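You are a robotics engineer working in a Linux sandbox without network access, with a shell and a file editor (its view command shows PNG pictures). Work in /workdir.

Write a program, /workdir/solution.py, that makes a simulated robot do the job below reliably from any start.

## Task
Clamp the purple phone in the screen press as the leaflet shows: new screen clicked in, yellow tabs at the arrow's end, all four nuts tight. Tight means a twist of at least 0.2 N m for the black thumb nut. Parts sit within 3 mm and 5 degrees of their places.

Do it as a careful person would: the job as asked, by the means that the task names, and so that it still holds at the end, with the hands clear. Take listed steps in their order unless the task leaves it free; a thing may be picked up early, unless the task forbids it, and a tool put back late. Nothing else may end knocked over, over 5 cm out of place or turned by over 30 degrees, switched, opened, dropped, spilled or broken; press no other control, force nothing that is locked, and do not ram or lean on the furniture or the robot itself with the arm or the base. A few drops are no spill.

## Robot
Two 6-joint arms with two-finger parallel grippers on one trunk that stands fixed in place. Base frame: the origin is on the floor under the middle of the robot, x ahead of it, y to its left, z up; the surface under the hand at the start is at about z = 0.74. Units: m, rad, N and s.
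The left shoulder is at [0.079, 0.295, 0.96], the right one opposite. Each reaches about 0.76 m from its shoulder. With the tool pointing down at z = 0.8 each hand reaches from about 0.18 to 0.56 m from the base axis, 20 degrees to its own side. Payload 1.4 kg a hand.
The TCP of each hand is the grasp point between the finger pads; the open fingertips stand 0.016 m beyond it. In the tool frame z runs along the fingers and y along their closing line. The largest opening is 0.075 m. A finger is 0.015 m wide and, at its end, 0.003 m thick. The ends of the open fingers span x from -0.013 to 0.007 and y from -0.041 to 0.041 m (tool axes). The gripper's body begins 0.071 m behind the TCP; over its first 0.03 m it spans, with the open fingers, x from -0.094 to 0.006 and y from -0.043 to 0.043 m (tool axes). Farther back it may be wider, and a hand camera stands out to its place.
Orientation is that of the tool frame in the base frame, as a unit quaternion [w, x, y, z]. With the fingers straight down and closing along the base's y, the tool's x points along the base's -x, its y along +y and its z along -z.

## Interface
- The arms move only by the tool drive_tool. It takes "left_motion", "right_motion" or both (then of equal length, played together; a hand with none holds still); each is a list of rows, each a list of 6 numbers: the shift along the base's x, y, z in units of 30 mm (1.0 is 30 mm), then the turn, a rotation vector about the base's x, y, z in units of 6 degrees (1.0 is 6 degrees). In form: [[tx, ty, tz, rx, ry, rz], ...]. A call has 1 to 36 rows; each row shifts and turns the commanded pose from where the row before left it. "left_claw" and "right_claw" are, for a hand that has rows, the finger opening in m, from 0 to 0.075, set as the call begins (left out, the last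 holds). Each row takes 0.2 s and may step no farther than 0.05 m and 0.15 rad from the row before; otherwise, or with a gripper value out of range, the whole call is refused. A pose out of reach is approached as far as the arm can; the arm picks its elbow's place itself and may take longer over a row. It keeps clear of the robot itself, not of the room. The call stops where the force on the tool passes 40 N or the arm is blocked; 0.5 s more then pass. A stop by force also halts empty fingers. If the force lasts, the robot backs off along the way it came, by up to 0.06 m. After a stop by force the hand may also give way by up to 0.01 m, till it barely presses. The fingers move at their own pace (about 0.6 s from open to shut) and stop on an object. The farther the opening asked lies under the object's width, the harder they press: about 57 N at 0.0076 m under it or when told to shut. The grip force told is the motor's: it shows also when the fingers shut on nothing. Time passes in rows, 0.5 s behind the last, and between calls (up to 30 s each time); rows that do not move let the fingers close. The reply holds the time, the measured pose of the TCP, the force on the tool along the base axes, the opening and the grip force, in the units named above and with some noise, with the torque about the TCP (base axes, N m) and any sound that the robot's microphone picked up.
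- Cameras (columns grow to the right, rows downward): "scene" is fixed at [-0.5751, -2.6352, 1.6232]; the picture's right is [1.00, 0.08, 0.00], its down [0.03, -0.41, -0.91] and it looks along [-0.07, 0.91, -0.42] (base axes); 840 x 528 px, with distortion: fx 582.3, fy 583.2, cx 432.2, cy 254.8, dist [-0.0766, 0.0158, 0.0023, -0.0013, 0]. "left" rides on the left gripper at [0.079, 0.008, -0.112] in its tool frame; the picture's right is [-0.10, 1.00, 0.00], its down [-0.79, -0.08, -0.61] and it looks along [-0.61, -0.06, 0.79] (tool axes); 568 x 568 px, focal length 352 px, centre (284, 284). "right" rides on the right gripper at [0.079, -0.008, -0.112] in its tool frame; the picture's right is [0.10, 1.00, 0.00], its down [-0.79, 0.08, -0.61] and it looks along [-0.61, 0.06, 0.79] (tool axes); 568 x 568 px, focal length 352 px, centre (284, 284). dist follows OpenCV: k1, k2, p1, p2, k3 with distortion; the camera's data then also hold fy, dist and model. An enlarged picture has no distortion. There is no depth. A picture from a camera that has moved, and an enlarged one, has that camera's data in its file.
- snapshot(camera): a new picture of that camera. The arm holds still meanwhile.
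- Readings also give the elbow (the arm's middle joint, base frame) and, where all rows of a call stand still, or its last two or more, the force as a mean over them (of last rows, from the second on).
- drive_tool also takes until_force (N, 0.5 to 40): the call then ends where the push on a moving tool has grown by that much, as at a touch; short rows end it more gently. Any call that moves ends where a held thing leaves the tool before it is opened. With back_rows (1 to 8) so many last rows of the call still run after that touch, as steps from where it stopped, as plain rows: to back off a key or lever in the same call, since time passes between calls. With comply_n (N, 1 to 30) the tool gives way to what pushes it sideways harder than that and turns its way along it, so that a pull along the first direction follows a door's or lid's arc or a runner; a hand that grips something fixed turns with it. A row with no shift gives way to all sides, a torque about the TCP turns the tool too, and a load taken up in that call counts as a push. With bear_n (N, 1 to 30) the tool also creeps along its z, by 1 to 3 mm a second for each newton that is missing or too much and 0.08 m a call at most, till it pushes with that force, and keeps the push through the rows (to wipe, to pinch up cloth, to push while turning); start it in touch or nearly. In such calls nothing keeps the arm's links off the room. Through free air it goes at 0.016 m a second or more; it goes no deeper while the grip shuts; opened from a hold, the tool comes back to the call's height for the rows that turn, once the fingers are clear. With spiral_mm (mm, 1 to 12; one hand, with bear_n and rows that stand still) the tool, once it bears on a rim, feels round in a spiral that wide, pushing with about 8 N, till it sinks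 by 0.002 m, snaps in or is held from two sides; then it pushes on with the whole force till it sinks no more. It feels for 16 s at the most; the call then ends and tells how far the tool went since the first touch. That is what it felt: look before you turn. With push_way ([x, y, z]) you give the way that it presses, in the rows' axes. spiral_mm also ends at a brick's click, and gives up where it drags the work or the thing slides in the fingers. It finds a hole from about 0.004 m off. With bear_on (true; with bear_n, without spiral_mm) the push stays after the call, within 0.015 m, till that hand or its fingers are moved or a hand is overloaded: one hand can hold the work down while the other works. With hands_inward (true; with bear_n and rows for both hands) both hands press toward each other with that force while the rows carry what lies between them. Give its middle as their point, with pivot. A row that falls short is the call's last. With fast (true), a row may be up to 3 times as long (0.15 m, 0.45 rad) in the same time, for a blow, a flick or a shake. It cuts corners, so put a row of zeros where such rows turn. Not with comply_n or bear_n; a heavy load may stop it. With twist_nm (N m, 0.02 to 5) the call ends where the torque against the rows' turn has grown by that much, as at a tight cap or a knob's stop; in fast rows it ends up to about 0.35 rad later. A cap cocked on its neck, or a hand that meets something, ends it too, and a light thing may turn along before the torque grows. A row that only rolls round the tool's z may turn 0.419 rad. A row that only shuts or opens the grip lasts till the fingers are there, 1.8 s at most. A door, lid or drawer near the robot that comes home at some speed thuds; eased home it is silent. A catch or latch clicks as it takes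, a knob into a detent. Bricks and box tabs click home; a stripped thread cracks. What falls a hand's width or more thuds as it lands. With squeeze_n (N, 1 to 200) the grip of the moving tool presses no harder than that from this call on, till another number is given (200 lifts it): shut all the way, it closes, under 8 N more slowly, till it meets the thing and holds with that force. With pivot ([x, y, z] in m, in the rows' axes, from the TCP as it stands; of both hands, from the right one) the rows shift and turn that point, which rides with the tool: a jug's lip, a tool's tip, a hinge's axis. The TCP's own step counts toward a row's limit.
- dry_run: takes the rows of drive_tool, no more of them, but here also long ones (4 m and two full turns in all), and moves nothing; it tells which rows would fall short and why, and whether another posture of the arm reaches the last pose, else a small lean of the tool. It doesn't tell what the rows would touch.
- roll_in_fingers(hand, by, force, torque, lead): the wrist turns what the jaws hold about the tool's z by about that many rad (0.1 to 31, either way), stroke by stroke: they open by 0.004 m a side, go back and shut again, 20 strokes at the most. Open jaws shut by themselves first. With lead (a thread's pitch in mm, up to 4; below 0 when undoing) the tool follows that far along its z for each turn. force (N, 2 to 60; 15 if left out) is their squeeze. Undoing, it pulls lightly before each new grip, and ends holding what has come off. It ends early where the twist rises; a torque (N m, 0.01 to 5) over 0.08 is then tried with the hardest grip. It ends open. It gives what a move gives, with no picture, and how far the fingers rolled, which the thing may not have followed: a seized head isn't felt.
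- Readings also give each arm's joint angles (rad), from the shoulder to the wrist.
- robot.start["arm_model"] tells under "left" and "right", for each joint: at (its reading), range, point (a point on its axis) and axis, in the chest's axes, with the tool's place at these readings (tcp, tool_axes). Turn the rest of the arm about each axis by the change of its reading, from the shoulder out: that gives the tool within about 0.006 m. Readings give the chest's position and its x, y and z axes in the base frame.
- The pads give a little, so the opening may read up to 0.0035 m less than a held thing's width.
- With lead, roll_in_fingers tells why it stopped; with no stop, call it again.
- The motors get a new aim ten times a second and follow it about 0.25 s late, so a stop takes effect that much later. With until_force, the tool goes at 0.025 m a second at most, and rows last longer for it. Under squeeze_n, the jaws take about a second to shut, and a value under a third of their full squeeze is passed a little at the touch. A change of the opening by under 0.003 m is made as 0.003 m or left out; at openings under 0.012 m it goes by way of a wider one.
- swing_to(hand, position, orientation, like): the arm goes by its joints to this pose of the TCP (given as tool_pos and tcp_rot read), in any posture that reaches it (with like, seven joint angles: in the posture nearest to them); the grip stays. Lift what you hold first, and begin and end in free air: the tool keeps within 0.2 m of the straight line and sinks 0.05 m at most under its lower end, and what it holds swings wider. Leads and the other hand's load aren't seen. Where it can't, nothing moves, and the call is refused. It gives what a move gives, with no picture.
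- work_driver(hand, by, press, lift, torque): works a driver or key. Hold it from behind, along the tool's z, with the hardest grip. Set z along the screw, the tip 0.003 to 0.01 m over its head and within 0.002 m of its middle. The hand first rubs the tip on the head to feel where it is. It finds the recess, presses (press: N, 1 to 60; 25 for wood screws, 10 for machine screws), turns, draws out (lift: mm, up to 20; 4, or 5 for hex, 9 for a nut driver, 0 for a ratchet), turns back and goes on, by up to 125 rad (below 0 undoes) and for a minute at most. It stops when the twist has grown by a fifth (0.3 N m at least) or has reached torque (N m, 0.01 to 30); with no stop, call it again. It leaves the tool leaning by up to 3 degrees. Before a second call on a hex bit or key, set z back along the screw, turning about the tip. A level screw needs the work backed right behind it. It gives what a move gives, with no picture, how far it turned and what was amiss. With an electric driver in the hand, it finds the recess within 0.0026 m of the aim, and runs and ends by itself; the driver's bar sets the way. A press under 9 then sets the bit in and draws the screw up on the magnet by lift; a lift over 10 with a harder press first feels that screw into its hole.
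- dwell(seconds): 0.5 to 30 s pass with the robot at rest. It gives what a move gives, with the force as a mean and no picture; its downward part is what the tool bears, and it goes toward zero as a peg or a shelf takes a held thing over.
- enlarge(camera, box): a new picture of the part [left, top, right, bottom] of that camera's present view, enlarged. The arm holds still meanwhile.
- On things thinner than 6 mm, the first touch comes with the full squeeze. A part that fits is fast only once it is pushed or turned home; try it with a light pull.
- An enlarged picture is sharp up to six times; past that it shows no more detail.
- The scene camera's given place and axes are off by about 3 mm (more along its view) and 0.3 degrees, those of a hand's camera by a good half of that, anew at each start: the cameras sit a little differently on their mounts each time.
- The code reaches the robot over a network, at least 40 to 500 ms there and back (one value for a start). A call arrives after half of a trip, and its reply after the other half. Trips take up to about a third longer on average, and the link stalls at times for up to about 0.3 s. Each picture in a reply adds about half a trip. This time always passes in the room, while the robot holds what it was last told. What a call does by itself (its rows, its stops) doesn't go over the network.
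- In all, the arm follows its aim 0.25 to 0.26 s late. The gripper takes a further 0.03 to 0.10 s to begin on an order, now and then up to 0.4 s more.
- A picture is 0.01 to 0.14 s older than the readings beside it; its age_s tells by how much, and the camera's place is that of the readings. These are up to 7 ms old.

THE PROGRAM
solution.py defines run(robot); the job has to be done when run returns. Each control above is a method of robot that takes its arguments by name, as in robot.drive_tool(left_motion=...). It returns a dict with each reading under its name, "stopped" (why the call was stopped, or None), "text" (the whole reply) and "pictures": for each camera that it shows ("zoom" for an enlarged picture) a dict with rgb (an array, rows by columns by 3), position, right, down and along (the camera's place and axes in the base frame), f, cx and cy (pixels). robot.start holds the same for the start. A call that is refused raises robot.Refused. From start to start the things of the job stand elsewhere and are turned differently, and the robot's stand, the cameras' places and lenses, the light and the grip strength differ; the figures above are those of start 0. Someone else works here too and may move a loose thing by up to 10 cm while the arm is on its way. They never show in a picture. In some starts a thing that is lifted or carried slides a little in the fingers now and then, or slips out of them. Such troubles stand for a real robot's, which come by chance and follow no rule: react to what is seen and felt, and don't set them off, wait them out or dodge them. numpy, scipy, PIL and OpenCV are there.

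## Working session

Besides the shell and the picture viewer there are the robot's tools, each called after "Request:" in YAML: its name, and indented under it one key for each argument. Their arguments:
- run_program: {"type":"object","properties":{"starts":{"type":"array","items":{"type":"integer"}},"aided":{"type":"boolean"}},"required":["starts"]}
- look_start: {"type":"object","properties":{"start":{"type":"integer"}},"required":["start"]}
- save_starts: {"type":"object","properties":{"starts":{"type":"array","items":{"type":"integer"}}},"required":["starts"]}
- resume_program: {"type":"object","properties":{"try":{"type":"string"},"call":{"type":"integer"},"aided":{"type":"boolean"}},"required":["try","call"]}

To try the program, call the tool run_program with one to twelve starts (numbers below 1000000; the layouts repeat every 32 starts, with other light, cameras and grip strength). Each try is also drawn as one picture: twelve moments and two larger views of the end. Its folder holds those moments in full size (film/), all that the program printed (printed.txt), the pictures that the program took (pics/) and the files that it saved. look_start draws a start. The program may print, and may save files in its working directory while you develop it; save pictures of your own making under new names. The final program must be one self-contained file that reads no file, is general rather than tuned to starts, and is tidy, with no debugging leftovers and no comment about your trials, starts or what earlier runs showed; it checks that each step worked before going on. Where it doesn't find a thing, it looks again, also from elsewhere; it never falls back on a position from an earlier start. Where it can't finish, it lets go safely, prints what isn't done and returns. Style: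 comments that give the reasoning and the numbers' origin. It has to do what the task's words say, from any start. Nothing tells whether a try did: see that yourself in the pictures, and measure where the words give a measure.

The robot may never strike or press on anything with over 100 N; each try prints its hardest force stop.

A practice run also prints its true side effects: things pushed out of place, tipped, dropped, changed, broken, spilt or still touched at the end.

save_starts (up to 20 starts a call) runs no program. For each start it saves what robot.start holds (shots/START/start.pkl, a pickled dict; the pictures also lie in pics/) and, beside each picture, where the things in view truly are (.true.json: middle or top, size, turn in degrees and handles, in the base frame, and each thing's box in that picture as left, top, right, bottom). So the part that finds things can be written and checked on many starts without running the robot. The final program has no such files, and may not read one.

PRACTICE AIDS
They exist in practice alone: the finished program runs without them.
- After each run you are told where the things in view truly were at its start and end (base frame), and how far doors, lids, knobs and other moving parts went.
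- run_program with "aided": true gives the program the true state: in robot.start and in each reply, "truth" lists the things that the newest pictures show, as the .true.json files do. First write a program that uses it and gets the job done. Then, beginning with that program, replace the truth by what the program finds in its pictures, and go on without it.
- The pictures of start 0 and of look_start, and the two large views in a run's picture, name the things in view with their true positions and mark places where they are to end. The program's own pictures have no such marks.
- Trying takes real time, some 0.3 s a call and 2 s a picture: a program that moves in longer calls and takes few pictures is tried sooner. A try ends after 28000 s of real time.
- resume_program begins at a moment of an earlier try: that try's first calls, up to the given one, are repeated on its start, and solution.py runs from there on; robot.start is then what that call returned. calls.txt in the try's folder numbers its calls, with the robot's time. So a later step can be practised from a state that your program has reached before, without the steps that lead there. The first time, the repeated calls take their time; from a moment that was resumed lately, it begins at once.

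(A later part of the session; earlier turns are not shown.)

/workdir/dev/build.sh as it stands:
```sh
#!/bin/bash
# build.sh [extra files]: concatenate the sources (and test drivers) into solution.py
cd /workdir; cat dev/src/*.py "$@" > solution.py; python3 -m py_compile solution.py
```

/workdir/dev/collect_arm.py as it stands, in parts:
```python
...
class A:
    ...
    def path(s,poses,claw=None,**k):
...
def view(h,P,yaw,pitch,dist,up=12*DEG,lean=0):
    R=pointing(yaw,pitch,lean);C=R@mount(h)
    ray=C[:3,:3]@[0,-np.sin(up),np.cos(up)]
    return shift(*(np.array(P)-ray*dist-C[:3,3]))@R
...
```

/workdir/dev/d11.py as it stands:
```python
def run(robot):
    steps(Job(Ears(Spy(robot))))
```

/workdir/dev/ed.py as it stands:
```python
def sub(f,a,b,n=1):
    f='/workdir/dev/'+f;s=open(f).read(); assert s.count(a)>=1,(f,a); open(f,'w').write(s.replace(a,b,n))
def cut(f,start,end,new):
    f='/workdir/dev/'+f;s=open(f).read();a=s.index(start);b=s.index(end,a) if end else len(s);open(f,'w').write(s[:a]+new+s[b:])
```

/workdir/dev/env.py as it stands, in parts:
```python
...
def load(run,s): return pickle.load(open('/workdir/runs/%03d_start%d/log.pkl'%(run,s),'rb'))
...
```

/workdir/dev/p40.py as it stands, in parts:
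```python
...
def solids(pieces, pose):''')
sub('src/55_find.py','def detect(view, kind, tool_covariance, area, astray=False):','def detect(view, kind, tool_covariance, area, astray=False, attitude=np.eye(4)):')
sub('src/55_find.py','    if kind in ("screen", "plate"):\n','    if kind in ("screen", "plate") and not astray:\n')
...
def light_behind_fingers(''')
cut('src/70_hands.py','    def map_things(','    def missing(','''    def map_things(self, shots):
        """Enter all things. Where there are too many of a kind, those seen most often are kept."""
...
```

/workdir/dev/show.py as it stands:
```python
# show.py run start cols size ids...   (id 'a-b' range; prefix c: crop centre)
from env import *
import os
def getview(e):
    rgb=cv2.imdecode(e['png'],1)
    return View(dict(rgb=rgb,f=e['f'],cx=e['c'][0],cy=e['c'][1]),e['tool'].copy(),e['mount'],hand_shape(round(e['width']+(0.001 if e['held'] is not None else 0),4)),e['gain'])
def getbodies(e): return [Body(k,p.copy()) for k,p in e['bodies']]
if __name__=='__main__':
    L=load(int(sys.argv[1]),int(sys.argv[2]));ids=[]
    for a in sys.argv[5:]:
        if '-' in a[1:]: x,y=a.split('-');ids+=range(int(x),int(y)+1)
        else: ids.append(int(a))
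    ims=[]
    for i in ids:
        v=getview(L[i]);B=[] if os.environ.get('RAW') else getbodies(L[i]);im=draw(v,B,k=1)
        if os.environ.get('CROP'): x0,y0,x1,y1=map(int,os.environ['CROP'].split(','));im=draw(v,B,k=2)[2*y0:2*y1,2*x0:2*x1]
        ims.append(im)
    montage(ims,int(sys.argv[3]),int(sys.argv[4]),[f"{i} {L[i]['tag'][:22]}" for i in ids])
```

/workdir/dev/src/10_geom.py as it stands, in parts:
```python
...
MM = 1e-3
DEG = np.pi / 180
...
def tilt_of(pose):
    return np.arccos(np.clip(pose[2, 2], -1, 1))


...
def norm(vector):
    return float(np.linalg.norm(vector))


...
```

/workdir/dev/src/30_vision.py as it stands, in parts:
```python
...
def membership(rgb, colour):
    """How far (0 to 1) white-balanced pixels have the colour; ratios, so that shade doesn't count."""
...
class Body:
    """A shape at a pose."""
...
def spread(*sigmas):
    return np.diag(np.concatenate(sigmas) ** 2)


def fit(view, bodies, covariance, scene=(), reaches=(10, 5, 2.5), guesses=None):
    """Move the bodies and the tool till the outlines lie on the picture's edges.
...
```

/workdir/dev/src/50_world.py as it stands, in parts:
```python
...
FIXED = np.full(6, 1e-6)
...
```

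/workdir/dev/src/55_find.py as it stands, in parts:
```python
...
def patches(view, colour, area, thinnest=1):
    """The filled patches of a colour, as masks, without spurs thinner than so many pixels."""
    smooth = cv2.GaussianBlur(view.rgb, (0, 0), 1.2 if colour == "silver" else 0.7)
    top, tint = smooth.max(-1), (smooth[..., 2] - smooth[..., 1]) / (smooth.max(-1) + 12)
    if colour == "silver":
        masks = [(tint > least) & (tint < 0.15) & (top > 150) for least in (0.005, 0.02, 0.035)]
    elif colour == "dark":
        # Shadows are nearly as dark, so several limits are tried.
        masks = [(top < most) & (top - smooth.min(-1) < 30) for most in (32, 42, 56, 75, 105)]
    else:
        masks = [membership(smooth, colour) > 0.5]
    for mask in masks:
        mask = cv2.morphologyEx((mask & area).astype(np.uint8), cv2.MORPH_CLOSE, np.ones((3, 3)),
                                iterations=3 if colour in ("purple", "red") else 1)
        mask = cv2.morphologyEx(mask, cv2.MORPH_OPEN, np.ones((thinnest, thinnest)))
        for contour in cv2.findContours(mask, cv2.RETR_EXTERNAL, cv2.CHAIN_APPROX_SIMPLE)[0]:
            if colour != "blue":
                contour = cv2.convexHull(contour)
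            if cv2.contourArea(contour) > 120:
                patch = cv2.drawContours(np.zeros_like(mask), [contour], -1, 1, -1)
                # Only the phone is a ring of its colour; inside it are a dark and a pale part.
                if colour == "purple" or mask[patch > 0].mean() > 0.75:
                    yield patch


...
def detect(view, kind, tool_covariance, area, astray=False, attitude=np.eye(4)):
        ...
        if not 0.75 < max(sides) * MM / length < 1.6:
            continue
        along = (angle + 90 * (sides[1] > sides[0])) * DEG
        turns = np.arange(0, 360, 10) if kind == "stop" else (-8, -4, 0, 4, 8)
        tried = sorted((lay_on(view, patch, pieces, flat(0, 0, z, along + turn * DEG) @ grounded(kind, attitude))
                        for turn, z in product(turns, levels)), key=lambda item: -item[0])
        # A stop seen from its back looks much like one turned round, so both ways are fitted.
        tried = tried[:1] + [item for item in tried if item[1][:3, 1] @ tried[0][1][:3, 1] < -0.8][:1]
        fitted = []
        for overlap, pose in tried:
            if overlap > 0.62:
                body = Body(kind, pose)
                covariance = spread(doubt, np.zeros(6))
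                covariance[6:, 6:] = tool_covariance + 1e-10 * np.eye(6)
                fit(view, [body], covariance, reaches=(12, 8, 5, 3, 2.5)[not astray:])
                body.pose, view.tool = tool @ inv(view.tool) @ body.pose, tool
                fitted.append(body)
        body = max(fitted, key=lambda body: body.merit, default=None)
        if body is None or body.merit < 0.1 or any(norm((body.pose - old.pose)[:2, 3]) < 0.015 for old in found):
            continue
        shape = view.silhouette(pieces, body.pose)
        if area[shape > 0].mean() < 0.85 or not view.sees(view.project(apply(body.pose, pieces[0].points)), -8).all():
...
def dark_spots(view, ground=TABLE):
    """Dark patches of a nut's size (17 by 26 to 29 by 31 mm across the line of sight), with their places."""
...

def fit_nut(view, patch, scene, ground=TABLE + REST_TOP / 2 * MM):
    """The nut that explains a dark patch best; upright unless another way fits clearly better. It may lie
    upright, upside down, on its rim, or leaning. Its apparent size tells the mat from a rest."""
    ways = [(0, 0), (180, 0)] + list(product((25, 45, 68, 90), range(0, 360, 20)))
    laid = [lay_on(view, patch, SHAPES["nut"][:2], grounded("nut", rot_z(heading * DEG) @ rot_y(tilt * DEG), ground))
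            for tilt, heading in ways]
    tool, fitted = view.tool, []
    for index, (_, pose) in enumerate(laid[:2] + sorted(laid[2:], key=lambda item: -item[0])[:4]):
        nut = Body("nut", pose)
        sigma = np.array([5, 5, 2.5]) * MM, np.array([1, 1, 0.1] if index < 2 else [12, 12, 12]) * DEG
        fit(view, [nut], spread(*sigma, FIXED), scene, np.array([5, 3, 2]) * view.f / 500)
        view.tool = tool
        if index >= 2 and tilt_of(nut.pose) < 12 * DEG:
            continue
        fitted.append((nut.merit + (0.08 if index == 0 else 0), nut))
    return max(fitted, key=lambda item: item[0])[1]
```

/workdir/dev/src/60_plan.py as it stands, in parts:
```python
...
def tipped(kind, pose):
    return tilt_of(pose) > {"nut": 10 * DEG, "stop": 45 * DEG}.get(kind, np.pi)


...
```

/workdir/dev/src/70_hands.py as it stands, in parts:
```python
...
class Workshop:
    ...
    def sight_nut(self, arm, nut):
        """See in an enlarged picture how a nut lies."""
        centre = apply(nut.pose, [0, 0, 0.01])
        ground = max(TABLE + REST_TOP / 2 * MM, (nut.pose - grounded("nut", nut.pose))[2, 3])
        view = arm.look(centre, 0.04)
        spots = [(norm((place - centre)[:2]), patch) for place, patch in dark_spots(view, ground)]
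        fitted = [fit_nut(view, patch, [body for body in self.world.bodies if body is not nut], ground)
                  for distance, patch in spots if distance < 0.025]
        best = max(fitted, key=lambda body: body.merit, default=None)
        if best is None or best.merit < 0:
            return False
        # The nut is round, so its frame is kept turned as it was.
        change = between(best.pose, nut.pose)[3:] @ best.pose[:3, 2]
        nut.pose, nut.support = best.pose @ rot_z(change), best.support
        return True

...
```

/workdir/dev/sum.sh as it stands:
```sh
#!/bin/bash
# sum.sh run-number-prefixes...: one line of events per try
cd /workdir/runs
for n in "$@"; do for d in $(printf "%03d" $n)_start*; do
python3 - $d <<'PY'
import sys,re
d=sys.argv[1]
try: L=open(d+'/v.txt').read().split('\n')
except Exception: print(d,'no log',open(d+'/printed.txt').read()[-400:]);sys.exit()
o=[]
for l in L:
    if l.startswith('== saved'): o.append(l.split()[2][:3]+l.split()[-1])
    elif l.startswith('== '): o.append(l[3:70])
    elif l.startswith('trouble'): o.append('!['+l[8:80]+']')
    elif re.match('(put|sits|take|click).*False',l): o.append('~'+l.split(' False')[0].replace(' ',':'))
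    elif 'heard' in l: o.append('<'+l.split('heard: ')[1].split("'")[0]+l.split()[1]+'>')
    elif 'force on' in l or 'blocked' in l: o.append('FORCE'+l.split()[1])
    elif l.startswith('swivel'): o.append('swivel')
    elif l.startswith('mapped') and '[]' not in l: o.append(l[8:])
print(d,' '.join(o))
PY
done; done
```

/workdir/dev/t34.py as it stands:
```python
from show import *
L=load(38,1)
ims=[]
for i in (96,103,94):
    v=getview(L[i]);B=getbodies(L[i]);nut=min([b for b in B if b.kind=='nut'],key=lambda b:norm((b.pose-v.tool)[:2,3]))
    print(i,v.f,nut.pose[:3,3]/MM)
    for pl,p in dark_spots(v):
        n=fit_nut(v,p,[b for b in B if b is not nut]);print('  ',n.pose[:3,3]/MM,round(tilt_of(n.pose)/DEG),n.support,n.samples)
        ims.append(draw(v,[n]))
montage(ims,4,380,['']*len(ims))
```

View /workdir/dev/v.png

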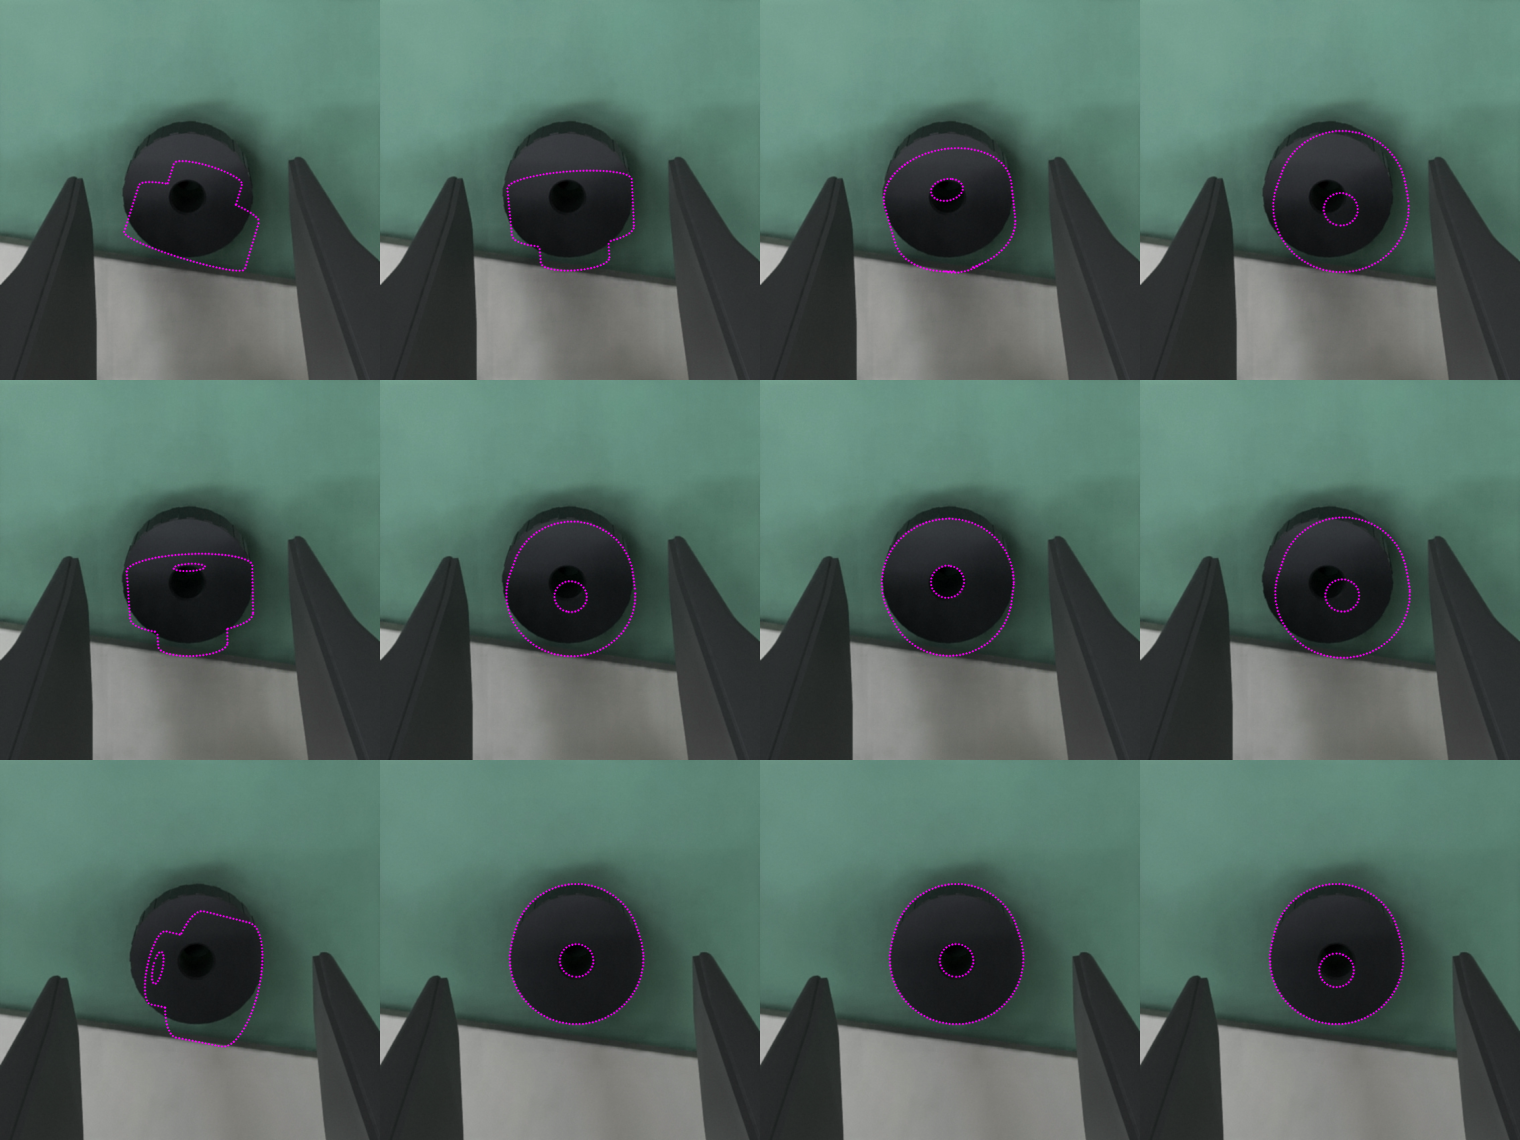

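```bash
cd /workdir/dev; cat > p41.py <<'E'
from ed import *
sub('src/55_find.py','''        # Shadows are nearly as dark, so several limits are tried.
        masks = [(top < most) & (top - smooth.min(-1) < 30) for most in (32, 42, 56, 75, 105)]
''','''        # Shadows are nearly as dark, so several limits are tried; those on the mat are a little green.
        masks = [(top < most) & (top - smooth.min(-1) < 30) for most in (32, 42, 56, 75, 105)]
        masks.append(masks[-1] & (membership(smooth, "green") < 0.5))
''')
sub('src/55_find.py','''def fit_nut(view, patch,''','''def adjust_nut(view, pose, scene, leeway):
    """A nut fitted from this pose, from which it may lean by about leeway degrees."""
    nut, tool = Body("nut", pose), view.tool
    sigma = np.array([5, 5, 2.5]) * MM, np.array([1, 1, 0.1 if leeway < 2 else 1]) * leeway * DEG
    fit(view, [nut], spread(*sigma, FIXED), scene, np.array([5, 3, 2]) * view.f / 500)
    view.tool = tool
    return nut


def fit_nut(view, patch,''')
cut('src/55_find.py','    tool, fitted = view.tool, []\n    for index','    return max(fitted, key=lambda item: item[0])[1]','''    fitted = []
    for index, (_, pose) in enumerate(laid[:2] + sorted(laid[2:], key=lambda item: -item[0])[:4]):
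        nut = adjust_nut(view, pose, scene, 1 if index < 2 else 12)
        if index < 2 or tilt_of(nut.pose) > 12 * DEG:
            fitted.append((nut.merit + (0.08 if index == 0 else 0), nut))
''')
cut('src/70_hands.py','        spots = [(norm((place - centre)','        if best is None or best.merit < 0:','''        scene = [body for body in self.world.bodies if body is not nut]
        best = adjust_nut(view, nut.pose, scene, 4 if tipped("nut", nut.pose) else 1)
        for place, patch in dark_spots(view, ground):
            if best.merit < 0.42 and norm((place - centre)[:2]) < 0.025:
                best = max(best, fit_nut(view, patch, scene, ground), key=lambda body: body.merit)
''')
sub('src/70_hands.py','if best is None or best.merit < 0:','if best.merit < 0:')
E
python3 p41.py; python3 t34.py; python3 - <<'E'
import sys; sys.path.insert(0,'/workdir/dev')
from show import *
L=load(38,1)
for i in (96,103,94):
    v=getview(L[i]);B=getbodies(L[i]);nut=min([b for b in B if b.kind=='nut'],key=lambda b:norm((b.pose-v.tool)[:2,3]))
    n=adjust_nut(v,nut.pose,[b for b in B if b is not nut],1);print(n.pose[:3,3]/MM,n.support)
E
```

```text
96 1149.7 [336.82  29.36 744.65]
   [334.28  33.08 752.14] 63 0.14755516795414952 119
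   [352.57  28.75 753.75] 94 0.21408663186121482 140
   [350.64  29.56 751.15] 64 0.24706123390930348 152
   [337.    31.72 750.47] 0 0.12752806982535353 161
   [336.17  28.67 744.11] 1 0.9046211606711185 155
103 1176.7 [336.04  29.16 744.  ]
   [352.39  28.02 754.29] 93 0.20854449545786397 118
   [339.64  29.01 743.18] 0 0.1746958081931109 154
   [344.84  28.15 748.33] 32 0.3696742435585624 158
   [337.72  31.65 749.34] 0 0.13025724942853803 161
   [336.28  28.46 744.6 ] 1 0.9100331305409569 156
94 1370.2 [337.92  28.31 740.  ]
   [338.82  21.48 756.87] 106 0.24858908654021716 146
   [336.82  29.34 744.66] 1 0.96875 160
   [336.83  29.34 744.69] 1 0.96875 160
   [337.15  29.67 767.99] 179 0.8308287918439715 161
[336.17  28.61 744.14] 0.9083807537817763
[336.26  28.43 744.58] 0.9097526385368935
[336.83  29.34 744.65] 0.96875
```

```bash
cd /workdir/dev; ./build.sh dev/dbg.py dev/d11.py
```

```text
(no output)
```

Request:
run_program:
  starts: [21,2,10,26,29,4,5,8,13,15,19,24]

```text
start 21: the program ran to its end; ended at 942 s after 458 calls; force stops 0; side effects: none; picture: runs/040_start21/film.png
truly, at the start (base frame, m): screen press base middle [0.556, 0.233, 0.775], turned 107.0 degrees; purple phone middle [0.457, 0.514, 0.756], turned -84.0 degrees; yellow cushion pad middle [0.635, 0.534, 0.756], turned -84.0 degrees; pressure plate middle [0.648, -0.044, 0.757], turned -88.0 degrees; blue end stop middle [0.415, 0.259, 0.753], turned -106.0 degrees; red clamp bar middle [0.573, -0.046, 0.757], turned -88.0 degrees; blue end stop middle [0.412, 0.141, 0.753], turned -77.0 degrees; red clamp bar middle [0.518, -0.048, 0.757], turned -88.0 degrees; new black screen middle [0.546, 0.524, 0.753], turned -84.0 degrees; black thumb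 nut middle [0.383, 0.073, 0.748], turned -146.0 degrees; black thumb nut middle [0.436, 0.044, 0.753], turned 126.0 degrees; black thumb nut middle [0.459, -0.078, 0.753], turned -88.0 degrees; black thumb nut middle [0.428, -0.15, 0.753], turned 117.0 degrees; screw stand middle [0.638, -0.49, 0.746], turned -90.0 degrees; yellow rear shell middle [0.558, -0.69, 0.771], turned -90.0 degrees; clamp rest middle [0.558, -0.047, 0.746], turned -88.0 degrees
truly, at the end (base frame, m): screen press base middle [0.556, 0.233, 0.775], turned 107.0 degrees; yellow cushion pad middle [0.558, 0.233, 0.775], turned 107.0 degrees; pressure plate middle [0.648, -0.044, 0.757], turned -87.0 degrees; blue end stop middle [0.576, 0.167, 0.769], turned -73.0 degrees; red clamp bar middle [0.573, -0.046, 0.757], turned -88.0 degrees; blue end stop middle [0.537, 0.299, 0.769], turned 107.0 degrees; red clamp bar middle [0.518, -0.048, 0.757], turned -88.0 degrees; black thumb nut middle [0.383, 0.073, 0.748], turned -146.0 degrees; black thumb nut middle [0.436, 0.044, 0.753], turned 126.0 degrees; black thumb nut middle [0.459, -0.078, 0.753], turned -88.0 degrees; black thumb nut middle [0.428, -0.15, 0.753], turned 117.0 degrees; phone rest middle [0.546, 0.524, 0.746], turned -84.0 degrees; knurled thumb screw middle [0.558, -0.635, 0.783], turned -90.0 degrees; screw stand middle [0.638, -0.49, 0.746], turned -90.0 degrees; yellow rear shell middle [0.558, -0.69, 0.771], turned -90.0 degrees; rugged cellphone middle [0.558, -0.69, 0.766], turned -90.0 degrees

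start 2: the program ran to its end; ended at 440 s after 253 calls; force stops 0; side effects: none; picture: runs/040_start2/film.png
truly, at the start (base frame, m): screen press base middle [0.49, 0.186, 0.775], turned 114.0 degrees; purple phone middle [0.386, 0.473, 0.756], turned -89.0 degrees; yellow cushion pad middle [0.566, 0.475, 0.756], turned -89.0 degrees; pressure plate middle [0.538, -0.13, 0.757], turned -104.0 degrees; blue end stop middle [0.331, 0.291, 0.753], turned 73.0 degrees; red clamp bar middle [0.465, -0.111, 0.757], turned -104.0 degrees; blue end stop middle [0.342, 0.103, 0.753], turned 52.0 degrees; red clamp bar middle [0.412, -0.098, 0.757], turned -104.0 degrees; new black screen middle [0.476, 0.474, 0.753], turned -89.0 degrees; black thumb nut middle [0.32, -0.017, 0.751], turned -86.0 degrees; black thumb nut middle [0.349, -0.069, 0.753], turned 171.0 degrees; black thumb nut middle [0.347, -0.11, 0.753], turned -104.0 degrees; black thumb nut middle [0.256, -0.152, 0.748], turned 59.0 degrees; clamp rest middle [0.451, -0.107, 0.746], turned -104.0 degrees; phone rest middle [0.476, 0.474, 0.746], turned -89.0 degrees
truly, at the end (base frame, m): screen press base middle [0.49, 0.186, 0.775], turned 114.0 degrees; purple phone middle [0.49, 0.187, 0.766], turned 114.0 degrees; yellow cushion pad middle [0.566, 0.475, 0.756], turned -89.0 degrees; pressure plate middle [0.538, -0.13, 0.757], turned -104.0 degrees; blue end stop middle [0.462, 0.249, 0.769], turned 114.0 degrees; red clamp bar middle [0.465, -0.111, 0.757], turned -104.0 degrees; blue end stop middle [0.518, 0.123, 0.769], turned -66.0 degrees; red clamp bar middle [0.412, -0.098, 0.757], turned -104.0 degrees; new black screen middle [0.486, 0.212, 0.778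], turned 128.0 degrees; black thumb nut middle [0.32, -0.017, 0.751], turned -86.0 degrees; black thumb nut middle [0.349, -0.069, 0.753], turned 171.0 degrees; black thumb nut middle [0.347, -0.11, 0.753], turned -104.0 degrees; black thumb nut middle [0.256, -0.152, 0.748], turned 59.0 degrees; phone rest middle [0.476, 0.474, 0.746], turned -89.0 degrees; screw stand middle [0.538, -0.54, 0.746], turned -90.0 degrees; yellow rear shell middle [0.458, -0.74, 0.771], turned -90.0 degrees

start 10: the program ran to its end; ended at 2942 s after 1101 calls; force stops 0; side effects: none; picture: runs/040_start10/film.png
truly, at the start (base frame, m): screen press base middle [0.445, 0.276, 0.775], turned -23.0 degrees; purple phone middle [0.298, 0.569, 0.756], turned -82.0 degrees; yellow cushion pad middle [0.477, 0.593, 0.756], turned -82.0 degrees; pressure plate middle [0.505, 0.027, 0.757], turned -92.0 degrees; blue end stop middle [0.28, 0.337, 0.753], turned 33.0 degrees; red clamp bar middle [0.43, 0.029, 0.757], turned -92.0 degrees; blue end stop middle [0.289, 0.197, 0.753], turned 1.0 degrees; red clamp bar middle [0.375, 0.031, 0.757], turned -92.0 degrees; new black screen middle [0.387, 0.581, 0.753], turned -82.0 degrees; black thumb nut middle [0.305, 0.119, 0.753], turned -92.0 degrees; black thumb nut middle [0.228, 0.111, 0.748], turned 176.0 degrees; black thumb nut middle [0.235, -0.001, 0.748], turned -123.0 degrees; black thumb nut middle [0.236, -0.091, 0.748], turned 169.0 degrees; clamp rest middle [0.415, 0.03, 0.746], turned -92.0 degrees; leaflet middle [0.7, 0.295, 0.873], turned -91.0 degrees
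truly, at the end (base frame, m): screen press base middle [0.445, 0.276, 0.775], turned -23.0 degrees; purple phone middle [0.445, 0.277, 0.766], turned -23.0 degrees; yellow cushion pad middle [0.444, 0.277, 0.774], turned -22.0 degrees; pressure plate middle [0.445, 0.276, 0.783], turned -22.0 degrees; blue end stop middle [0.382, 0.303, 0.769], turned 157.0 degrees; red clamp bar middle [0.477, 0.262, 0.793], turned -113.0 degrees; blue end stop middle [0.509, 0.25, 0.769], turned -23.0 degrees; red clamp bar middle [0.413, 0.29, 0.793], turned -113.0 degrees; black thumb nut middle [0.496, 0.304, 0.807], turned 166.0 degrees; black thumb nut middle [0.46, 0.22, 0.807], turned 68.0 degrees; black thumb nut middle [0.43, 0.332, 0.807], turned 169.0 degrees; black thumb nut middle [0.394, 0.248, 0.807], turned 89.0 degrees; phone rest middle [0.388, 0.581, 0.746], turned -82.0 degrees; screw stand middle [0.488, -0.44, 0.746], turned -90.0 degrees; yellow rear shell middle [0.408, -0.64, 0.771], turned -90.0 degrees; rugged cellphone middle [0.408, -0.64, 0.766], turned -90.0 degrees

start 26: the program ran to its end; ended at 689 s after 378 calls; force stops 0; side effects: none; picture: runs/040_start26/film.png
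truly, at the start (base frame, m): screen press base middle [0.555, 0.104, 0.775], turned -98.0 degrees; purple phone middle [0.453, 0.394, 0.756], turned -80.0 degrees; yellow cushion pad middle [0.63, 0.427, 0.756], turned -80.0 degrees; pressure plate middle [0.643, -0.13, 0.757], turned -90.0 degrees; blue end stop middle [0.417, 0.15, 0.753], turned -156.0 degrees; red clamp bar middle [0.568, -0.13, 0.757], turned -90.0 degrees; blue end stop middle [0.426, 0.05, 0.753], turned -151.0 degrees; red clamp bar middle [0.513, -0.13, 0.757], turned -90.0 degrees; new black screen middle [0.541, 0.41, 0.753], turned -80.0 degrees; black thumb nut middle [0.377, -0.03, 0.748], turned -26.0 degrees; black thumb nut middle [0.421, -0.132, 0.753], turned 9.0 degrees; black thumb nut middle [0.374, -0.194, 0.748], turned -99.0 degrees; black thumb nut middle [0.51, -0.286, 0.748], turned 75.0 degrees; clamp rest middle [0.553, -0.13, 0.746], turned -90.0 degrees; phone rest middle [0.541, 0.41, 0.746], turned -80.0 degrees
truly, at the end (base frame, m): screen press base middle [0.555, 0.104, 0.775], turned -98.0 degrees; yellow cushion pad middle [0.555, 0.104, 0.775], turned 82.0 degrees; pressure plate middle [0.638, -0.131, 0.757], turned -101.0 degrees; blue end stop middle [0.545, 0.035, 0.769], turned -98.0 degrees; red clamp bar middle [0.568, -0.13, 0.757], turned -90.0 degrees; blue end stop middle [0.564, 0.172, 0.769], turned 82.0 degrees; red clamp bar middle [0.513, -0.13, 0.757], turned -90.0 degrees; black thumb nut middle [0.377, -0.03, 0.748], turned -26.0 degrees; black thumb nut middle [0.421, -0.132, 0.753], turned 9.0 degrees; black thumb nut middle [0.374, -0.194, 0.748], turned -99.0 degrees; black thumb nut middle [0.51, -0.286, 0.748], turned 75.0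 degrees; phone rest middle [0.542, 0.41, 0.746], turned -80.0 degrees

start 29: the program ran to its end; ended at 584 s after 266 calls; force stops 0; side effects: none; picture: runs/040_start29/film.png
truly, at the start (base frame, m): screen press base middle [0.563, 0.185, 0.775], turned -3.0 degrees; purple phone middle [0.46, 0.544, 0.756], turned -97.0 degrees; yellow cushion pad middle [0.639, 0.523, 0.756], turned -97.0 degrees; pressure plate middle [0.661, -0.025, 0.757], turned -94.0 degrees; blue end stop middle [0.46, 0.316, 0.753], turned -11.0 degrees; red clamp bar middle [0.587, -0.02, 0.757], turned -94.0 degrees; blue end stop middle [0.4, 0.218, 0.753], turned -5.0 degrees; red clamp bar middle [0.532, -0.016, 0.757], turned -94.0 degrees; new black screen middle [0.55, 0.534, 0.753], turned -97.0 degrees; black thumb nut middle [0.549, 0.078, 0.753], turned 15.0 degrees; black thumb nut middle [0.462, 0.055, 0.753], turned -104.0 degrees; black thumb nut middle [0.384, -0.023, 0.748], turned 157.0 degrees; black thumb nut middle [0.46, -0.183, 0.748], turned -175.0 degrees; clamp rest middle [0.572, -0.019, 0.746], turned -94.0 degrees; phone rest middle [0.55, 0.534, 0.746], turned -97.0 degrees
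truly, at the end (base frame, m): screen press base middle [0.563, 0.185, 0.775], turned -3.0 degrees; purple phone middle [0.564, 0.186, 0.766], turned -3.0 degrees; yellow cushion pad middle [0.565, 0.185, 0.775], turned 177.0 degrees; pressure plate middle [0.661, -0.025, 0.757], turned -94.0 degrees; blue end stop middle [0.632, 0.182, 0.769], turned -3.0 degrees; red clamp bar middle [0.587, -0.02, 0.757], turned -94.0 degrees; blue end stop middle [0.495, 0.189, 0.769], turned 177.0 degrees; red clamp bar middle [0.532, -0.016, 0.757], turned -94.0 degrees; black thumb nut middle [0.549, 0.078, 0.753], turned 15.0 degrees; black thumb nut middle [0.462, 0.055, 0.753], turned -104.0 degrees; black thumb nut middle [0.384, -0.023, 0.748], turned 157.0 degrees; black thumb nut middle [0.46, -0.183, 0.748], turned -175.0 degrees; phone rest middle [0.55, 0.534, 0.746], turned -97.0 degrees; knurled thumb screw middle [0.558, -0.635, 0.783], turned -90.0 degrees; screw stand middle [0.638, -0.49, 0.746], turned -90.0 degrees; yellow rear shell middle [0.558, -0.69, 0.771], turned -90.0 degrees

start 4: the program ran to its end; ended at 3464 s after 1285 calls; force stops 0; side effects: none; picture: runs/040_start4/film.png
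truly, at the start (base frame, m): screen press base middle [0.495, 0.116, 0.775], turned -91.0 degrees; purple phone middle [0.327, 0.409, 0.756], turned -82.0 degrees; yellow cushion pad middle [0.505, 0.435, 0.756], turned -82.0 degrees; pressure plate middle [0.543, -0.178, 0.757], turned -98.0 degrees; blue end stop middle [0.32, 0.181, 0.753], turned 27.0 degrees; red clamp bar middle [0.469, -0.168, 0.757], turned -98.0 degrees; blue end stop middle [0.259, -0.013, 0.753], turned -3.0 degrees; red clamp bar middle [0.414, -0.16, 0.757], turned -98.0 degrees; new black screen middle [0.416, 0.422, 0.753], turned -82.0 degrees; black thumb nut middle [0.299, 0.059, 0.748], turned -5.0 degrees; black thumb nut middle [0.317, -0.104, 0.751], turned 136.0 degrees; black thumb nut middle [0.327, -0.023, 0.748], turned 47.0 degrees; clamp rest middle [0.454, -0.166, 0.746], turned -98.0 degrees; phone rest middle [0.416, 0.422, 0.746], turned -82.0 degrees
truly, at the end (base frame, m): screen press base middle [0.495, 0.116, 0.775], turned -91.0 degrees; pressure plate middle [0.497, 0.117, 0.783], turned 89.0 degrees; blue end stop middle [0.495, 0.048, 0.769], turned -92.0 degrees; red clamp bar middle [0.495, 0.081, 0.793], turned 179.0 degrees; blue end stop middle [0.497, 0.185, 0.769], turned 89.0 degrees; red clamp bar middle [0.496, 0.153, 0.793], turned -1.0 degrees; black thumb nut middle [0.541, 0.079, 0.806], turned -52.0 degrees; black thumb nut middle [0.449, 0.081, 0.806], turned 116.0 degrees; black thumb nut middle [0.542, 0.151, 0.806], turned -27.0 degrees; black thumb nut middle [0.45, 0.153, 0.806], turned -96.0 degrees; phone rest middle [0.416, 0.422, 0.746], turned -82.0 degrees; screw stand middle [0.538, -0.59, 0.746], turned -90.0 degrees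; clamp rest middle [0.454, -0.166, 0.746], turned -98.0 degrees

start 5: the program ran to its end; ended at 2830 s after 1142 calls; force stops 0; side effects: none; picture: runs/040_start5/film.png
truly, at the start (base frame, m): screen press base middle [0.499, 0.199, 0.775], turned -161.0 degrees; purple phone middle [0.365, 0.443, 0.756], turned -87.0 degrees; yellow cushion pad middle [0.545, 0.453, 0.756], turned -87.0 degrees; pressure plate middle [0.56, -0.103, 0.757], turned -93.0 degrees; blue end stop middle [0.313, 0.156, 0.753], turned -53.0 degrees; red clamp bar middle [0.485, -0.098, 0.757], turned -93.0 degrees; blue end stop middle [0.321, 0.274, 0.753], turned -78.0 degrees; red clamp bar middle [0.43, -0.095, 0.757], turned -93.0 degrees; new black screen middle [0.455, 0.448, 0.753], turned -87.0 degrees; black thumb nut middle [0.327, 0.074, 0.748], turned 14.0 degrees; black thumb nut middle [0.359, -0.07, 0.753], turned 154.0 degrees; black thumb nut middle [0.269, -0.108, 0.748], turned 152.0 degrees; black thumb nut middle [0.323, -0.195, 0.751], turned -56.0 degrees; screw stand middle [0.538, -0.54, 0.746], turned -90.0 degrees; knurled thumb screw middle [0.458, -0.685, 0.783], turned -90.0 degrees; yellow rear shell middle [0.458, -0.74, 0.771], turned -90.0 degrees
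truly, at the end (base frame, m): screen press base middle [0.499, 0.199, 0.775], turned -161.0 degrees; purple phone middle [0.498, 0.199, 0.766], turned -161.0 degrees; yellow cushion pad middle [0.499, 0.199, 0.774], turned 20.0 degrees; pressure plate middle [0.498, 0.198, 0.783], turned -161.0 degrees; blue end stop middle [0.563, 0.221, 0.769], turned 19.0 degrees; red clamp bar middle [0.533, 0.211, 0.793], turned -72.0 degrees; blue end stop middle [0.434, 0.176, 0.769], turned -161.0 degrees; red clamp bar middle [0.465, 0.188, 0.793], turned -71.0 degrees; new black screen middle [0.498, 0.199, 0.769], turned -161.0 degrees; black thumb nut middle [0.548, 0.167, 0.806], turned 82.0 degrees; black thumb nut middle [0.518, 0.254, 0.806], turned -141.0 degrees; black thumb nut middle [0.48, 0.144, 0.806], turned -150.0 degrees; black thumb nut middle [0.45, 0.231, 0.806], turned 76.0 degrees; phone rest middle [0.455, 0.448, 0.746], turned -87.0 degrees; screw stand middle [0.538, -0.54, 0.746], turned -90.0 degrees; knurled thumb screw middle [0.458, -0.685, 0.783], turned -90.0 degrees

start 8: the program ran to its end; ended at 993 s after 475 calls; force stops 0; side effects: none; picture: runs/040_start8/film.png
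truly, at the start (base frame, m): screen press base middle [0.412, 0.246, 0.775], turned -167.0 degrees; purple phone middle [0.316, 0.505, 0.756], turned -84.0 degrees; yellow cushion pad middle [0.495, 0.524, 0.756], turned -84.0 degrees; pressure plate middle [0.509, 0.008, 0.757], turned -89.0 degrees; blue end stop middle [0.243, 0.321, 0.753], turned 92.0 degrees; red clamp bar middle [0.434, 0.007, 0.757], turned -89.0 degrees; blue end stop middle [0.242, 0.184, 0.753], turned -114.0 degrees; red clamp bar middle [0.379, 0.006, 0.757], turned -89.0 degrees; new black screen middle [0.406, 0.515, 0.753], turned -84.0 degrees; black thumb nut middle [0.232, 0.115, 0.748], turned 180.0 degrees; black thumb nut middle [0.267, 0.075, 0.753], turned 99.0 degrees; black thumb nut middle [0.365, -0.154, 0.748], turned 11.0 degrees; screw stand middle [0.488, -0.49, 0.746], turned -90.0 degrees; knurled thumb screw middle [0.408, -0.635, 0.783], turned -90.0 degrees; clamp rest middle [0.419, 0.006, 0.746], turned -89.0 degrees; phone rest middle [0.406, 0.515, 0.746], turned -84.0 degrees
truly, at the end (base frame, m): screen press base middle [0.412, 0.246, 0.775], turned -167.0 degrees; pressure plate middle [0.414, 0.244, 0.783], turned 14.0 degrees; red clamp bar middle [0.448, 0.254, 0.793], turned 103.0 degrees; blue end stop middle [0.48, 0.261, 0.769], turned 14.0 degrees; red clamp bar middle [0.378, 0.237, 0.793], turned 103.0 degrees; black thumb nut middle [0.267, 0.075, 0.753], turned 99.0 degrees; black thumb nut middle [0.252, -0.069, 0.748], turned -135.0 degrees; black thumb nut middle [0.365, -0.154, 0.748], turned 11.0 degrees; phone rest middle [0.406, 0.515, 0.746], turned -84.0 degrees; screw stand middle [0.488, -0.49, 0.746], turned -90.0 degrees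; yellow rear shell middle [0.408, -0.69, 0.771], turned -90.0 degrees; rugged cellphone middle [0.408, -0.69, 0.766], turned -90.0 degrees; knurled thumb screw middle [0.408, -0.745, 0.783], turned -90.0 degrees

start 13: the program ran to its end; ended at 4341 s after 1636 calls; force stops 1, the hardest at 40 N; side effects: none; picture: runs/040_start13/film.png
truly, at the start (base frame, m): screen press base middle [0.555, 0.175, 0.775], turned -110.0 degrees; purple phone middle [0.385, 0.482, 0.756], turned -89.0 degrees; yellow cushion pad middle [0.565, 0.485, 0.756], turned -89.0 degrees; pressure plate middle [0.596, -0.127, 0.757], turned -92.0 degrees; blue end stop middle [0.41, 0.252, 0.753], turned -76.0 degrees; red clamp bar middle [0.521, -0.124, 0.757], turned -92.0 degrees; blue end stop middle [0.393, 0.137, 0.753], turned 104.0 degrees; red clamp bar middle [0.467, -0.122, 0.757], turned -92.0 degrees; new black screen middle [0.475, 0.484, 0.753], turned -89.0 degrees; black thumb nut middle [0.418, 0.059, 0.748], turned 11.0 degrees; black thumb nut middle [0.369, 0.047, 0.748], turned 109.0 degrees; black thumb nut middle [0.32, -0.134, 0.748], turned 97.0 degrees; black thumb nut middle [0.447, -0.248, 0.753], turned -1.0 degrees; phone rest middle [0.475, 0.484, 0.746], turned -89.0 degrees; clamp rest middle [0.507, -0.124, 0.746], turned -92.0 degrees
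truly, at the end (base frame, m): screen press base middle [0.555, 0.175, 0.775], turned -110.0 degrees; pressure plate middle [0.555, 0.175, 0.783], turned 70.0 degrees; red clamp bar middle [0.568, 0.208, 0.793], turned 160.0 degrees; blue end stop middle [0.532, 0.111, 0.769], turned -110.0 degrees; red clamp bar middle [0.542, 0.142, 0.793], turned 160.0 degrees; black thumb nut middle [0.61, 0.193, 0.807], turned -145.0 degrees; black thumb nut middle [0.586, 0.126, 0.806], turned 35.0 degrees; black thumb nut middle [0.524, 0.225, 0.807], turned -129.0 degrees; black thumb nut middle [0.499, 0.157, 0.806], turned -102.0 degrees; phone rest middle [0.475, 0.484, 0.746], turned -89.0 degrees; knurled thumb screw middle [0.508, -0.685, 0.783], turned -90.0 degrees; screw stand middle [0.588, -0.54, 0.746], turned -90.0 degrees; yellow rear shell middle [0.508, -0.74, 0.771], turned -90.0 degrees; rugged cellphone middle [0.508, -0.74, 0.766], turned -90.0 degrees

start 15: the program ran to its end; ended at 811 s after 435 calls; force stops 0; side effects: none; picture: runs/040_start15/film.png
truly, at the start (base frame, m): screen press base middle [0.46, 0.249, 0.775], turned -66.0 degrees; purple phone middle [0.308, 0.509, 0.756], turned -91.0 degrees; yellow cushion pad middle [0.488, 0.507, 0.756], turned -91.0 degrees; pressure plate middle [0.491, -0.032, 0.757], turned -92.0 degrees; blue end stop middle [0.326, 0.273, 0.753], turned -3.0 degrees; red clamp bar middle [0.416, -0.029, 0.757], turned -92.0 degrees; blue end stop middle [0.287, 0.152, 0.753], turned -26.0 degrees; red clamp bar middle [0.361, -0.027, 0.757], turned -92.0 degrees; new black screen middle [0.398, 0.508, 0.753], turned -91.0 degrees; black thumb nut middle [0.222, 0.024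, 0.748], turned 151.0 degrees; black thumb nut middle [0.211, -0.052, 0.748], turned -128.0 degrees; black thumb nut middle [0.269, -0.062, 0.753], turned 28.0 degrees; black thumb nut middle [0.308, -0.209, 0.748], turned 66.0 degrees; clamp rest middle [0.401, -0.028, 0.746], turned -92.0 degrees; leaflet middle [0.698, 0.226, 0.873], turned -91.0 degrees; phone rest middle [0.398, 0.508, 0.746], turned -91.0 degrees
truly, at the end (base frame, m): screen press base middle [0.46, 0.249, 0.775], turned -66.0 degrees; purple phone middle [0.46, 0.25, 0.766], turned -66.0 degrees; yellow cushion pad middle [0.459, 0.249, 0.775], turned 114.0 degrees; pressure plate middle [0.46, 0.249, 0.783], turned -65.0 degrees; blue end stop middle [0.488, 0.186, 0.769], turned -65.0 degrees; red clamp bar middle [0.475, 0.217, 0.793], turned 24.0 degrees; blue end stop middle [0.432, 0.312, 0.769], turned 114.0 degrees; red clamp bar middle [0.445, 0.282, 0.793], turned 25.0 degrees; black thumb nut middle [0.222, 0.024, 0.748], turned 151.0 degrees; black thumb nut middle [0.211, -0.052, 0.748], turned -128.0 degrees; black thumb nut middle [0.269, -0.062, 0.753], turned 28.0 degrees; black thumb nut middle [0.308, -0.209, 0.748], turned 66.0 degrees; phone rest middle [0.398, 0.508, 0.746], turned -91.0 degrees; screw stand middle [0.488, -0.49, 0.746], turned -90.0 degrees; yellow rear shell middle [0.408, -0.69, 0.771], turned -90.0 degrees; rugged cellphone middle [0.408, -0.69, 0.766], turned -90.0 degrees

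start 19: the program ran to its end; ended at 3222 s after 1243 calls; force stops 0; side effects: none; picture: runs/040_start19/film.png
truly, at the start (base frame, m): screen press base middle [0.549, 0.299, 0.775], turned -96.0 degrees; purple phone middle [0.403, 0.575, 0.756], turned -102.0 degrees; yellow cushion pad middle [0.58, 0.539, 0.756], turned -102.0 degrees; pressure plate middle [0.597, 0.008, 0.757], turned -91.0 degrees; blue end stop middle [0.402, 0.351, 0.753], turned 95.0 degrees; red clamp bar middle [0.522, 0.009, 0.757], turned -91.0 degrees; blue end stop middle [0.416, 0.248, 0.753], turned -60.0 degrees; red clamp bar middle [0.467, 0.01, 0.757], turned -91.0 degrees; new black screen middle [0.492, 0.557, 0.753], turned -102.0 degrees; black thumb nut middle [0.442, 0.181, 0.748], turned 52.0 degrees; black thumb nut middle [0.317, 0.228, 0.748], turned -26.0 degrees; black thumb nut middle [0.328, 0.052, 0.748], turned 158.0 degrees; black thumb nut middle [0.35, -0.087, 0.748], turned -45.0 degrees; screw stand middle [0.588, -0.44, 0.746], turned -90.0 degrees; yellow rear shell middle [0.508, -0.64, 0.771], turned -90.0 degrees; rugged cellphone middle [0.508, -0.64, 0.766], turned -90.0 degrees
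truly, at the end (base frame, m): screen press base middle [0.549, 0.299, 0.775], turned -96.0 degrees; pressure plate middle [0.549, 0.3, 0.783], turned 83.0 degrees; red clamp bar middle [0.552, 0.335, 0.793], turned -7.0 degrees; blue end stop middle [0.557, 0.368, 0.769], turned 84.0 degrees; red clamp bar middle [0.544, 0.264, 0.793], turned -6.0 degrees; black thumb nut middle [0.599, 0.33, 0.806], turned 153.0 degrees; black thumb nut middle [0.591, 0.258, 0.806], turned -55.0 degrees; black thumb nut middle [0.507, 0.34, 0.806], turned -75.0 degrees; black thumb nut middle [0.499, 0.268, 0.806], turned 77.0 degrees; phone rest middle [0.492, 0.557, 0.746], turned -102.0 degrees; knurled thumb screw middle [0.508, -0.585, 0.783], turned -90.0 degrees; yellow rear shell middle [0.508, -0.64, 0.771], turned -90.0 degrees; rugged cellphone middle [0.508, -0.64, 0.766], turned -90.0 degrees; screw stand middle [0.588, -0.44, 0.746], turned -90.0 degrees

start 24: the program ran to its end; ended at 2432 s after 1063 calls; force stops 0; side effects: none; picture: runs/040_start24/film.png
truly, at the start (base frame, m): screen press base middle [0.511, 0.168, 0.775], turned -56.0 degrees; purple phone middle [0.324, 0.49, 0.756], turned -102.0 degrees; yellow cushion pad middle [0.5, 0.454, 0.756], turned -102.0 degrees; pressure plate middle [0.543, -0.08, 0.757], turned -90.0 degrees; blue end stop middle [0.328, 0.206, 0.753], turned -155.0 degrees; red clamp bar middle [0.468, -0.08, 0.757], turned -90.0 degrees; blue end stop middle [0.348, 0.105, 0.753], turned -106.0 degrees; red clamp bar middle [0.413, -0.08, 0.757], turned -90.0 degrees; new black screen middle [0.412, 0.472, 0.753], turned -102.0 degrees; black thumb nut middle [0.294, -0.007, 0.748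], turned -13.0 degrees; black thumb nut middle [0.284, -0.09, 0.748], turned -122.0 degrees; black thumb nut middle [0.285, -0.172, 0.748], turned -101.0 degrees; black thumb nut middle [0.423, -0.249, 0.748], turned -4.0 degrees; clamp rest middle [0.453, -0.08, 0.746], turned -90.0 degrees; phone rest middle [0.412, 0.472, 0.746], turned -102.0 degrees; leaflet middle [0.743, 0.262, 0.873], turned -90.0 degrees
truly, at the end (base frame, m): screen press base middle [0.511, 0.168, 0.775], turned -56.0 degrees; purple phone middle [0.511, 0.169, 0.766], turned -55.0 degrees; yellow cushion pad middle [0.511, 0.169, 0.774], turned 125.0 degrees; pressure plate middle [0.512, 0.168, 0.783], turned -55.0 degrees; blue end stop middle [0.472, 0.225, 0.769], turned 125.0 degrees; red clamp bar middle [0.532, 0.139, 0.793], turned 34.0 degrees; blue end stop middle [0.55, 0.111, 0.769], turned -56.0 degrees; red clamp bar middle [0.491, 0.197, 0.793], turned 34.0 degrees; black thumb nut middle [0.569, 0.164, 0.807], turned 130.0 degrees; black thumb nut middle [0.529, 0.224, 0.807], turned -99.0 degrees; black thumb nut middle [0.493, 0.112, 0.807], turned -85.0 degrees; black thumb nut middle [0.453, 0.172, 0.807], turned 1.0 degrees; phone rest middle [0.412, 0.472, 0.746], turned -102.0 degrees; screw stand middle [0.538, -0.54, 0.746], turned -90.0 degrees; knurled thumb screw middle [0.458, -0.685, 0.783], turned -90.0 degrees; yellow rear shell middle [0.458, -0.74, 0.771], turned -90.0 degrees
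```

```bash
cd /workdir/dev; ./sum.sh 40
```

```text
040_start10 sur40 sto96 pho119 ![129 lost sight of the screen] scr181 <snap187> cli188 pad211 pla251 bar335 nut438 <pop776> <snap786> <pop787> <snap895> <pop902> <snap943> <pop944> <snap954> <pop981> <snap991> <pop992> <snap1002> tig1098 DONE 1098 1845
040_start13 sur37 sto88 pho113 scr139 <snap148> cli149 pad178 ![187 lost sight of the plate] FORCE203 pla245 ![360 lost sight of the base] ~put ![402 lost sight of the bar] bar442 ~take:nut ~take:nut ~take:nut nut617 <pop1148> <snap1192> <pop1193> <snap1213> <pop1214> <snap1234> <pop1375> <snap1376> <pop1377> <snap1387> <pop1388> <snap1389> <pop1448> <snap1452> <pop1483> <snap1486> <pop1511> <snap1521> <pop1565> <snap1567> <pop1570> <snap1572> <pop1573> <snap1575> <pop1576> <snap1577> <pop1616> <snap1620> <pop1621> <snap1622> <pop1623> <snap1625> <pop1628> <snap1630> tig1633 DONE 1633 2404
040_start15 sur38 sto96 pho117 scr149 <snap156> cli157 pad180 pla217 bar269 ![277 lost sight of the nut] ![293 lost sight of the nut] ![309 lost sight of the nut] ![325 lost sight of the nut] ![341 lost sight of the nut] ![358 lost sight of the nut] ![374 lost sight of the nut] ![390 lost sight of the nut] ![406 lost sight of the nut] ![423 lost sight of the nut] ![432 the nut would not go onto its place (lost sight of the nut)] FAILED in nut 432 258, in steps
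040_start19 sur38 sto86 pho112 scr140 <snap151> cli152 pad181 pla211 bar278 nut405 <pop1134> <snap1136> <pop1137> <snap1140> <pop1173> <snap1177> <pop1184> <snap1185> <pop1203> <snap1205> <pop1231> <snap1233> <pop1234> <snap1237> <pop1238> <snap1239> tig1240 DONE 1240 1827
040_start2 sur37 ![51 lost sight of the stop] sto121 pho140 ![152 lost sight of the screen] ![249 cannot find: screen] FAILED in screen 249 .tighten}.get(name, lambda: w.install(name))()
040_start21 sur37 sto100 pho125 scr166 <snap172> cli173 swivel swivel ![210 lost sight of the pad] pad257 ![269 lost sight of the plate] ![290 lost sight of the plate] ![309 lost sight of the plate] ![327 lost sight of the plate] ![345 lost sight of the plate] ![367 lost sight of the plate] ![386 lost sight of the plate] ![405 lost sight of the plate] ![424 lost sight of the plate] ![445 lost sight of the plate] ![454 the plate would not go onto its place (lost sight of the plate)] FAILED in plate 454  in steps
040_start24 sur37 sto92 pho135 ~put scr220 <snap225> cli226 pad250 pla279 bar326 nut442 <pop812> <snap834> <pop835> <snap857> <pop879> <snap880> <pop924> <snap934> <pop947> <snap966> <pop967> <snap991> tig1060 DONE 1060 1435
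040_start26 sur36 sto88 pho127 scr154 <snap162> cli163 swivel pad224 ![239 lost sight of the plate] ![253 lost sight of the plate] ![267 lost sight of the plate] ![281 lost sight of the plate] ![295 lost sight of the plate] ![309 lost sight of the plate] ![323 lost sight of the plate] ![337 lost sight of the plate] ![351 lost sight of the plate] ![365 lost sight of the plate] ![374 the plate would not go onto its place (lost sight of the plate)] FAILED in plate 374  in steps
040_start29 sur37 sto92 pho139 scr211 <snap219> cli220 pad242 ![242 the plate is out of reach] ![244 the plate is out of reach] ![246 the plate is out of reach] ![248 the plate is out of reach] ![250 the plate is out of reach] ![252 the plate is out of reach] ![254 the plate is out of reach] ![256 the plate is out of reach] ![258 the plate is out of reach] ![260 the plate is out of reach] ![262 the plate would not go onto its place (the plate is out of reach)] FAILED in plate 262 n steps
040_start4 sur36 sto123 pho154 ![171 lost sight of the screen] scr174 <snap182> cli183 pad210 pla263 bar333 ~take:nut ~take:nut ~take:nut ![466 lost sight of the nut] ![488 lost sight of the nut] nut524 <pop963> <snap964> <pop968> <snap974> <pop975> <snap1001> <pop1020> <snap1029> <pop1070> <snap1071> <pop1080> <snap1083> <pop1084> <snap1087> <pop1173> <snap1178> <pop1195> <snap1197> <pop1198> <snap1201> <pop1234> <snap1236> <pop1276> <snap1279> tig1282 DONE 1282 1928
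040_start5 sur38 sto101 pho123 scr156 <snap165> cli166 pad191 pla249 bar306 ~take:nut ![407 lost sight of the nut] nut469 <pop880> <snap881> tig1139 DONE 1139 1586
040_start8 sur39 sto99 pho121 scr154 <snap159> cli160 pad184 pla212 bar263 ~take:nut ![312 lost sight of the nut] FORCE314 ![331 lost sight of the nut] ![350 lost sight of the nut] ![369 lost sight of the nut] ![388 lost sight of the nut] ![407 lost sight of the nut] ![426 lost sight of the nut] ![445 lost sight of the nut] ![464 lost sight of the nut] ![472 the nut would not go onto its place (lost sight of the nut)] FAILED in nut 472 258, in steps
```

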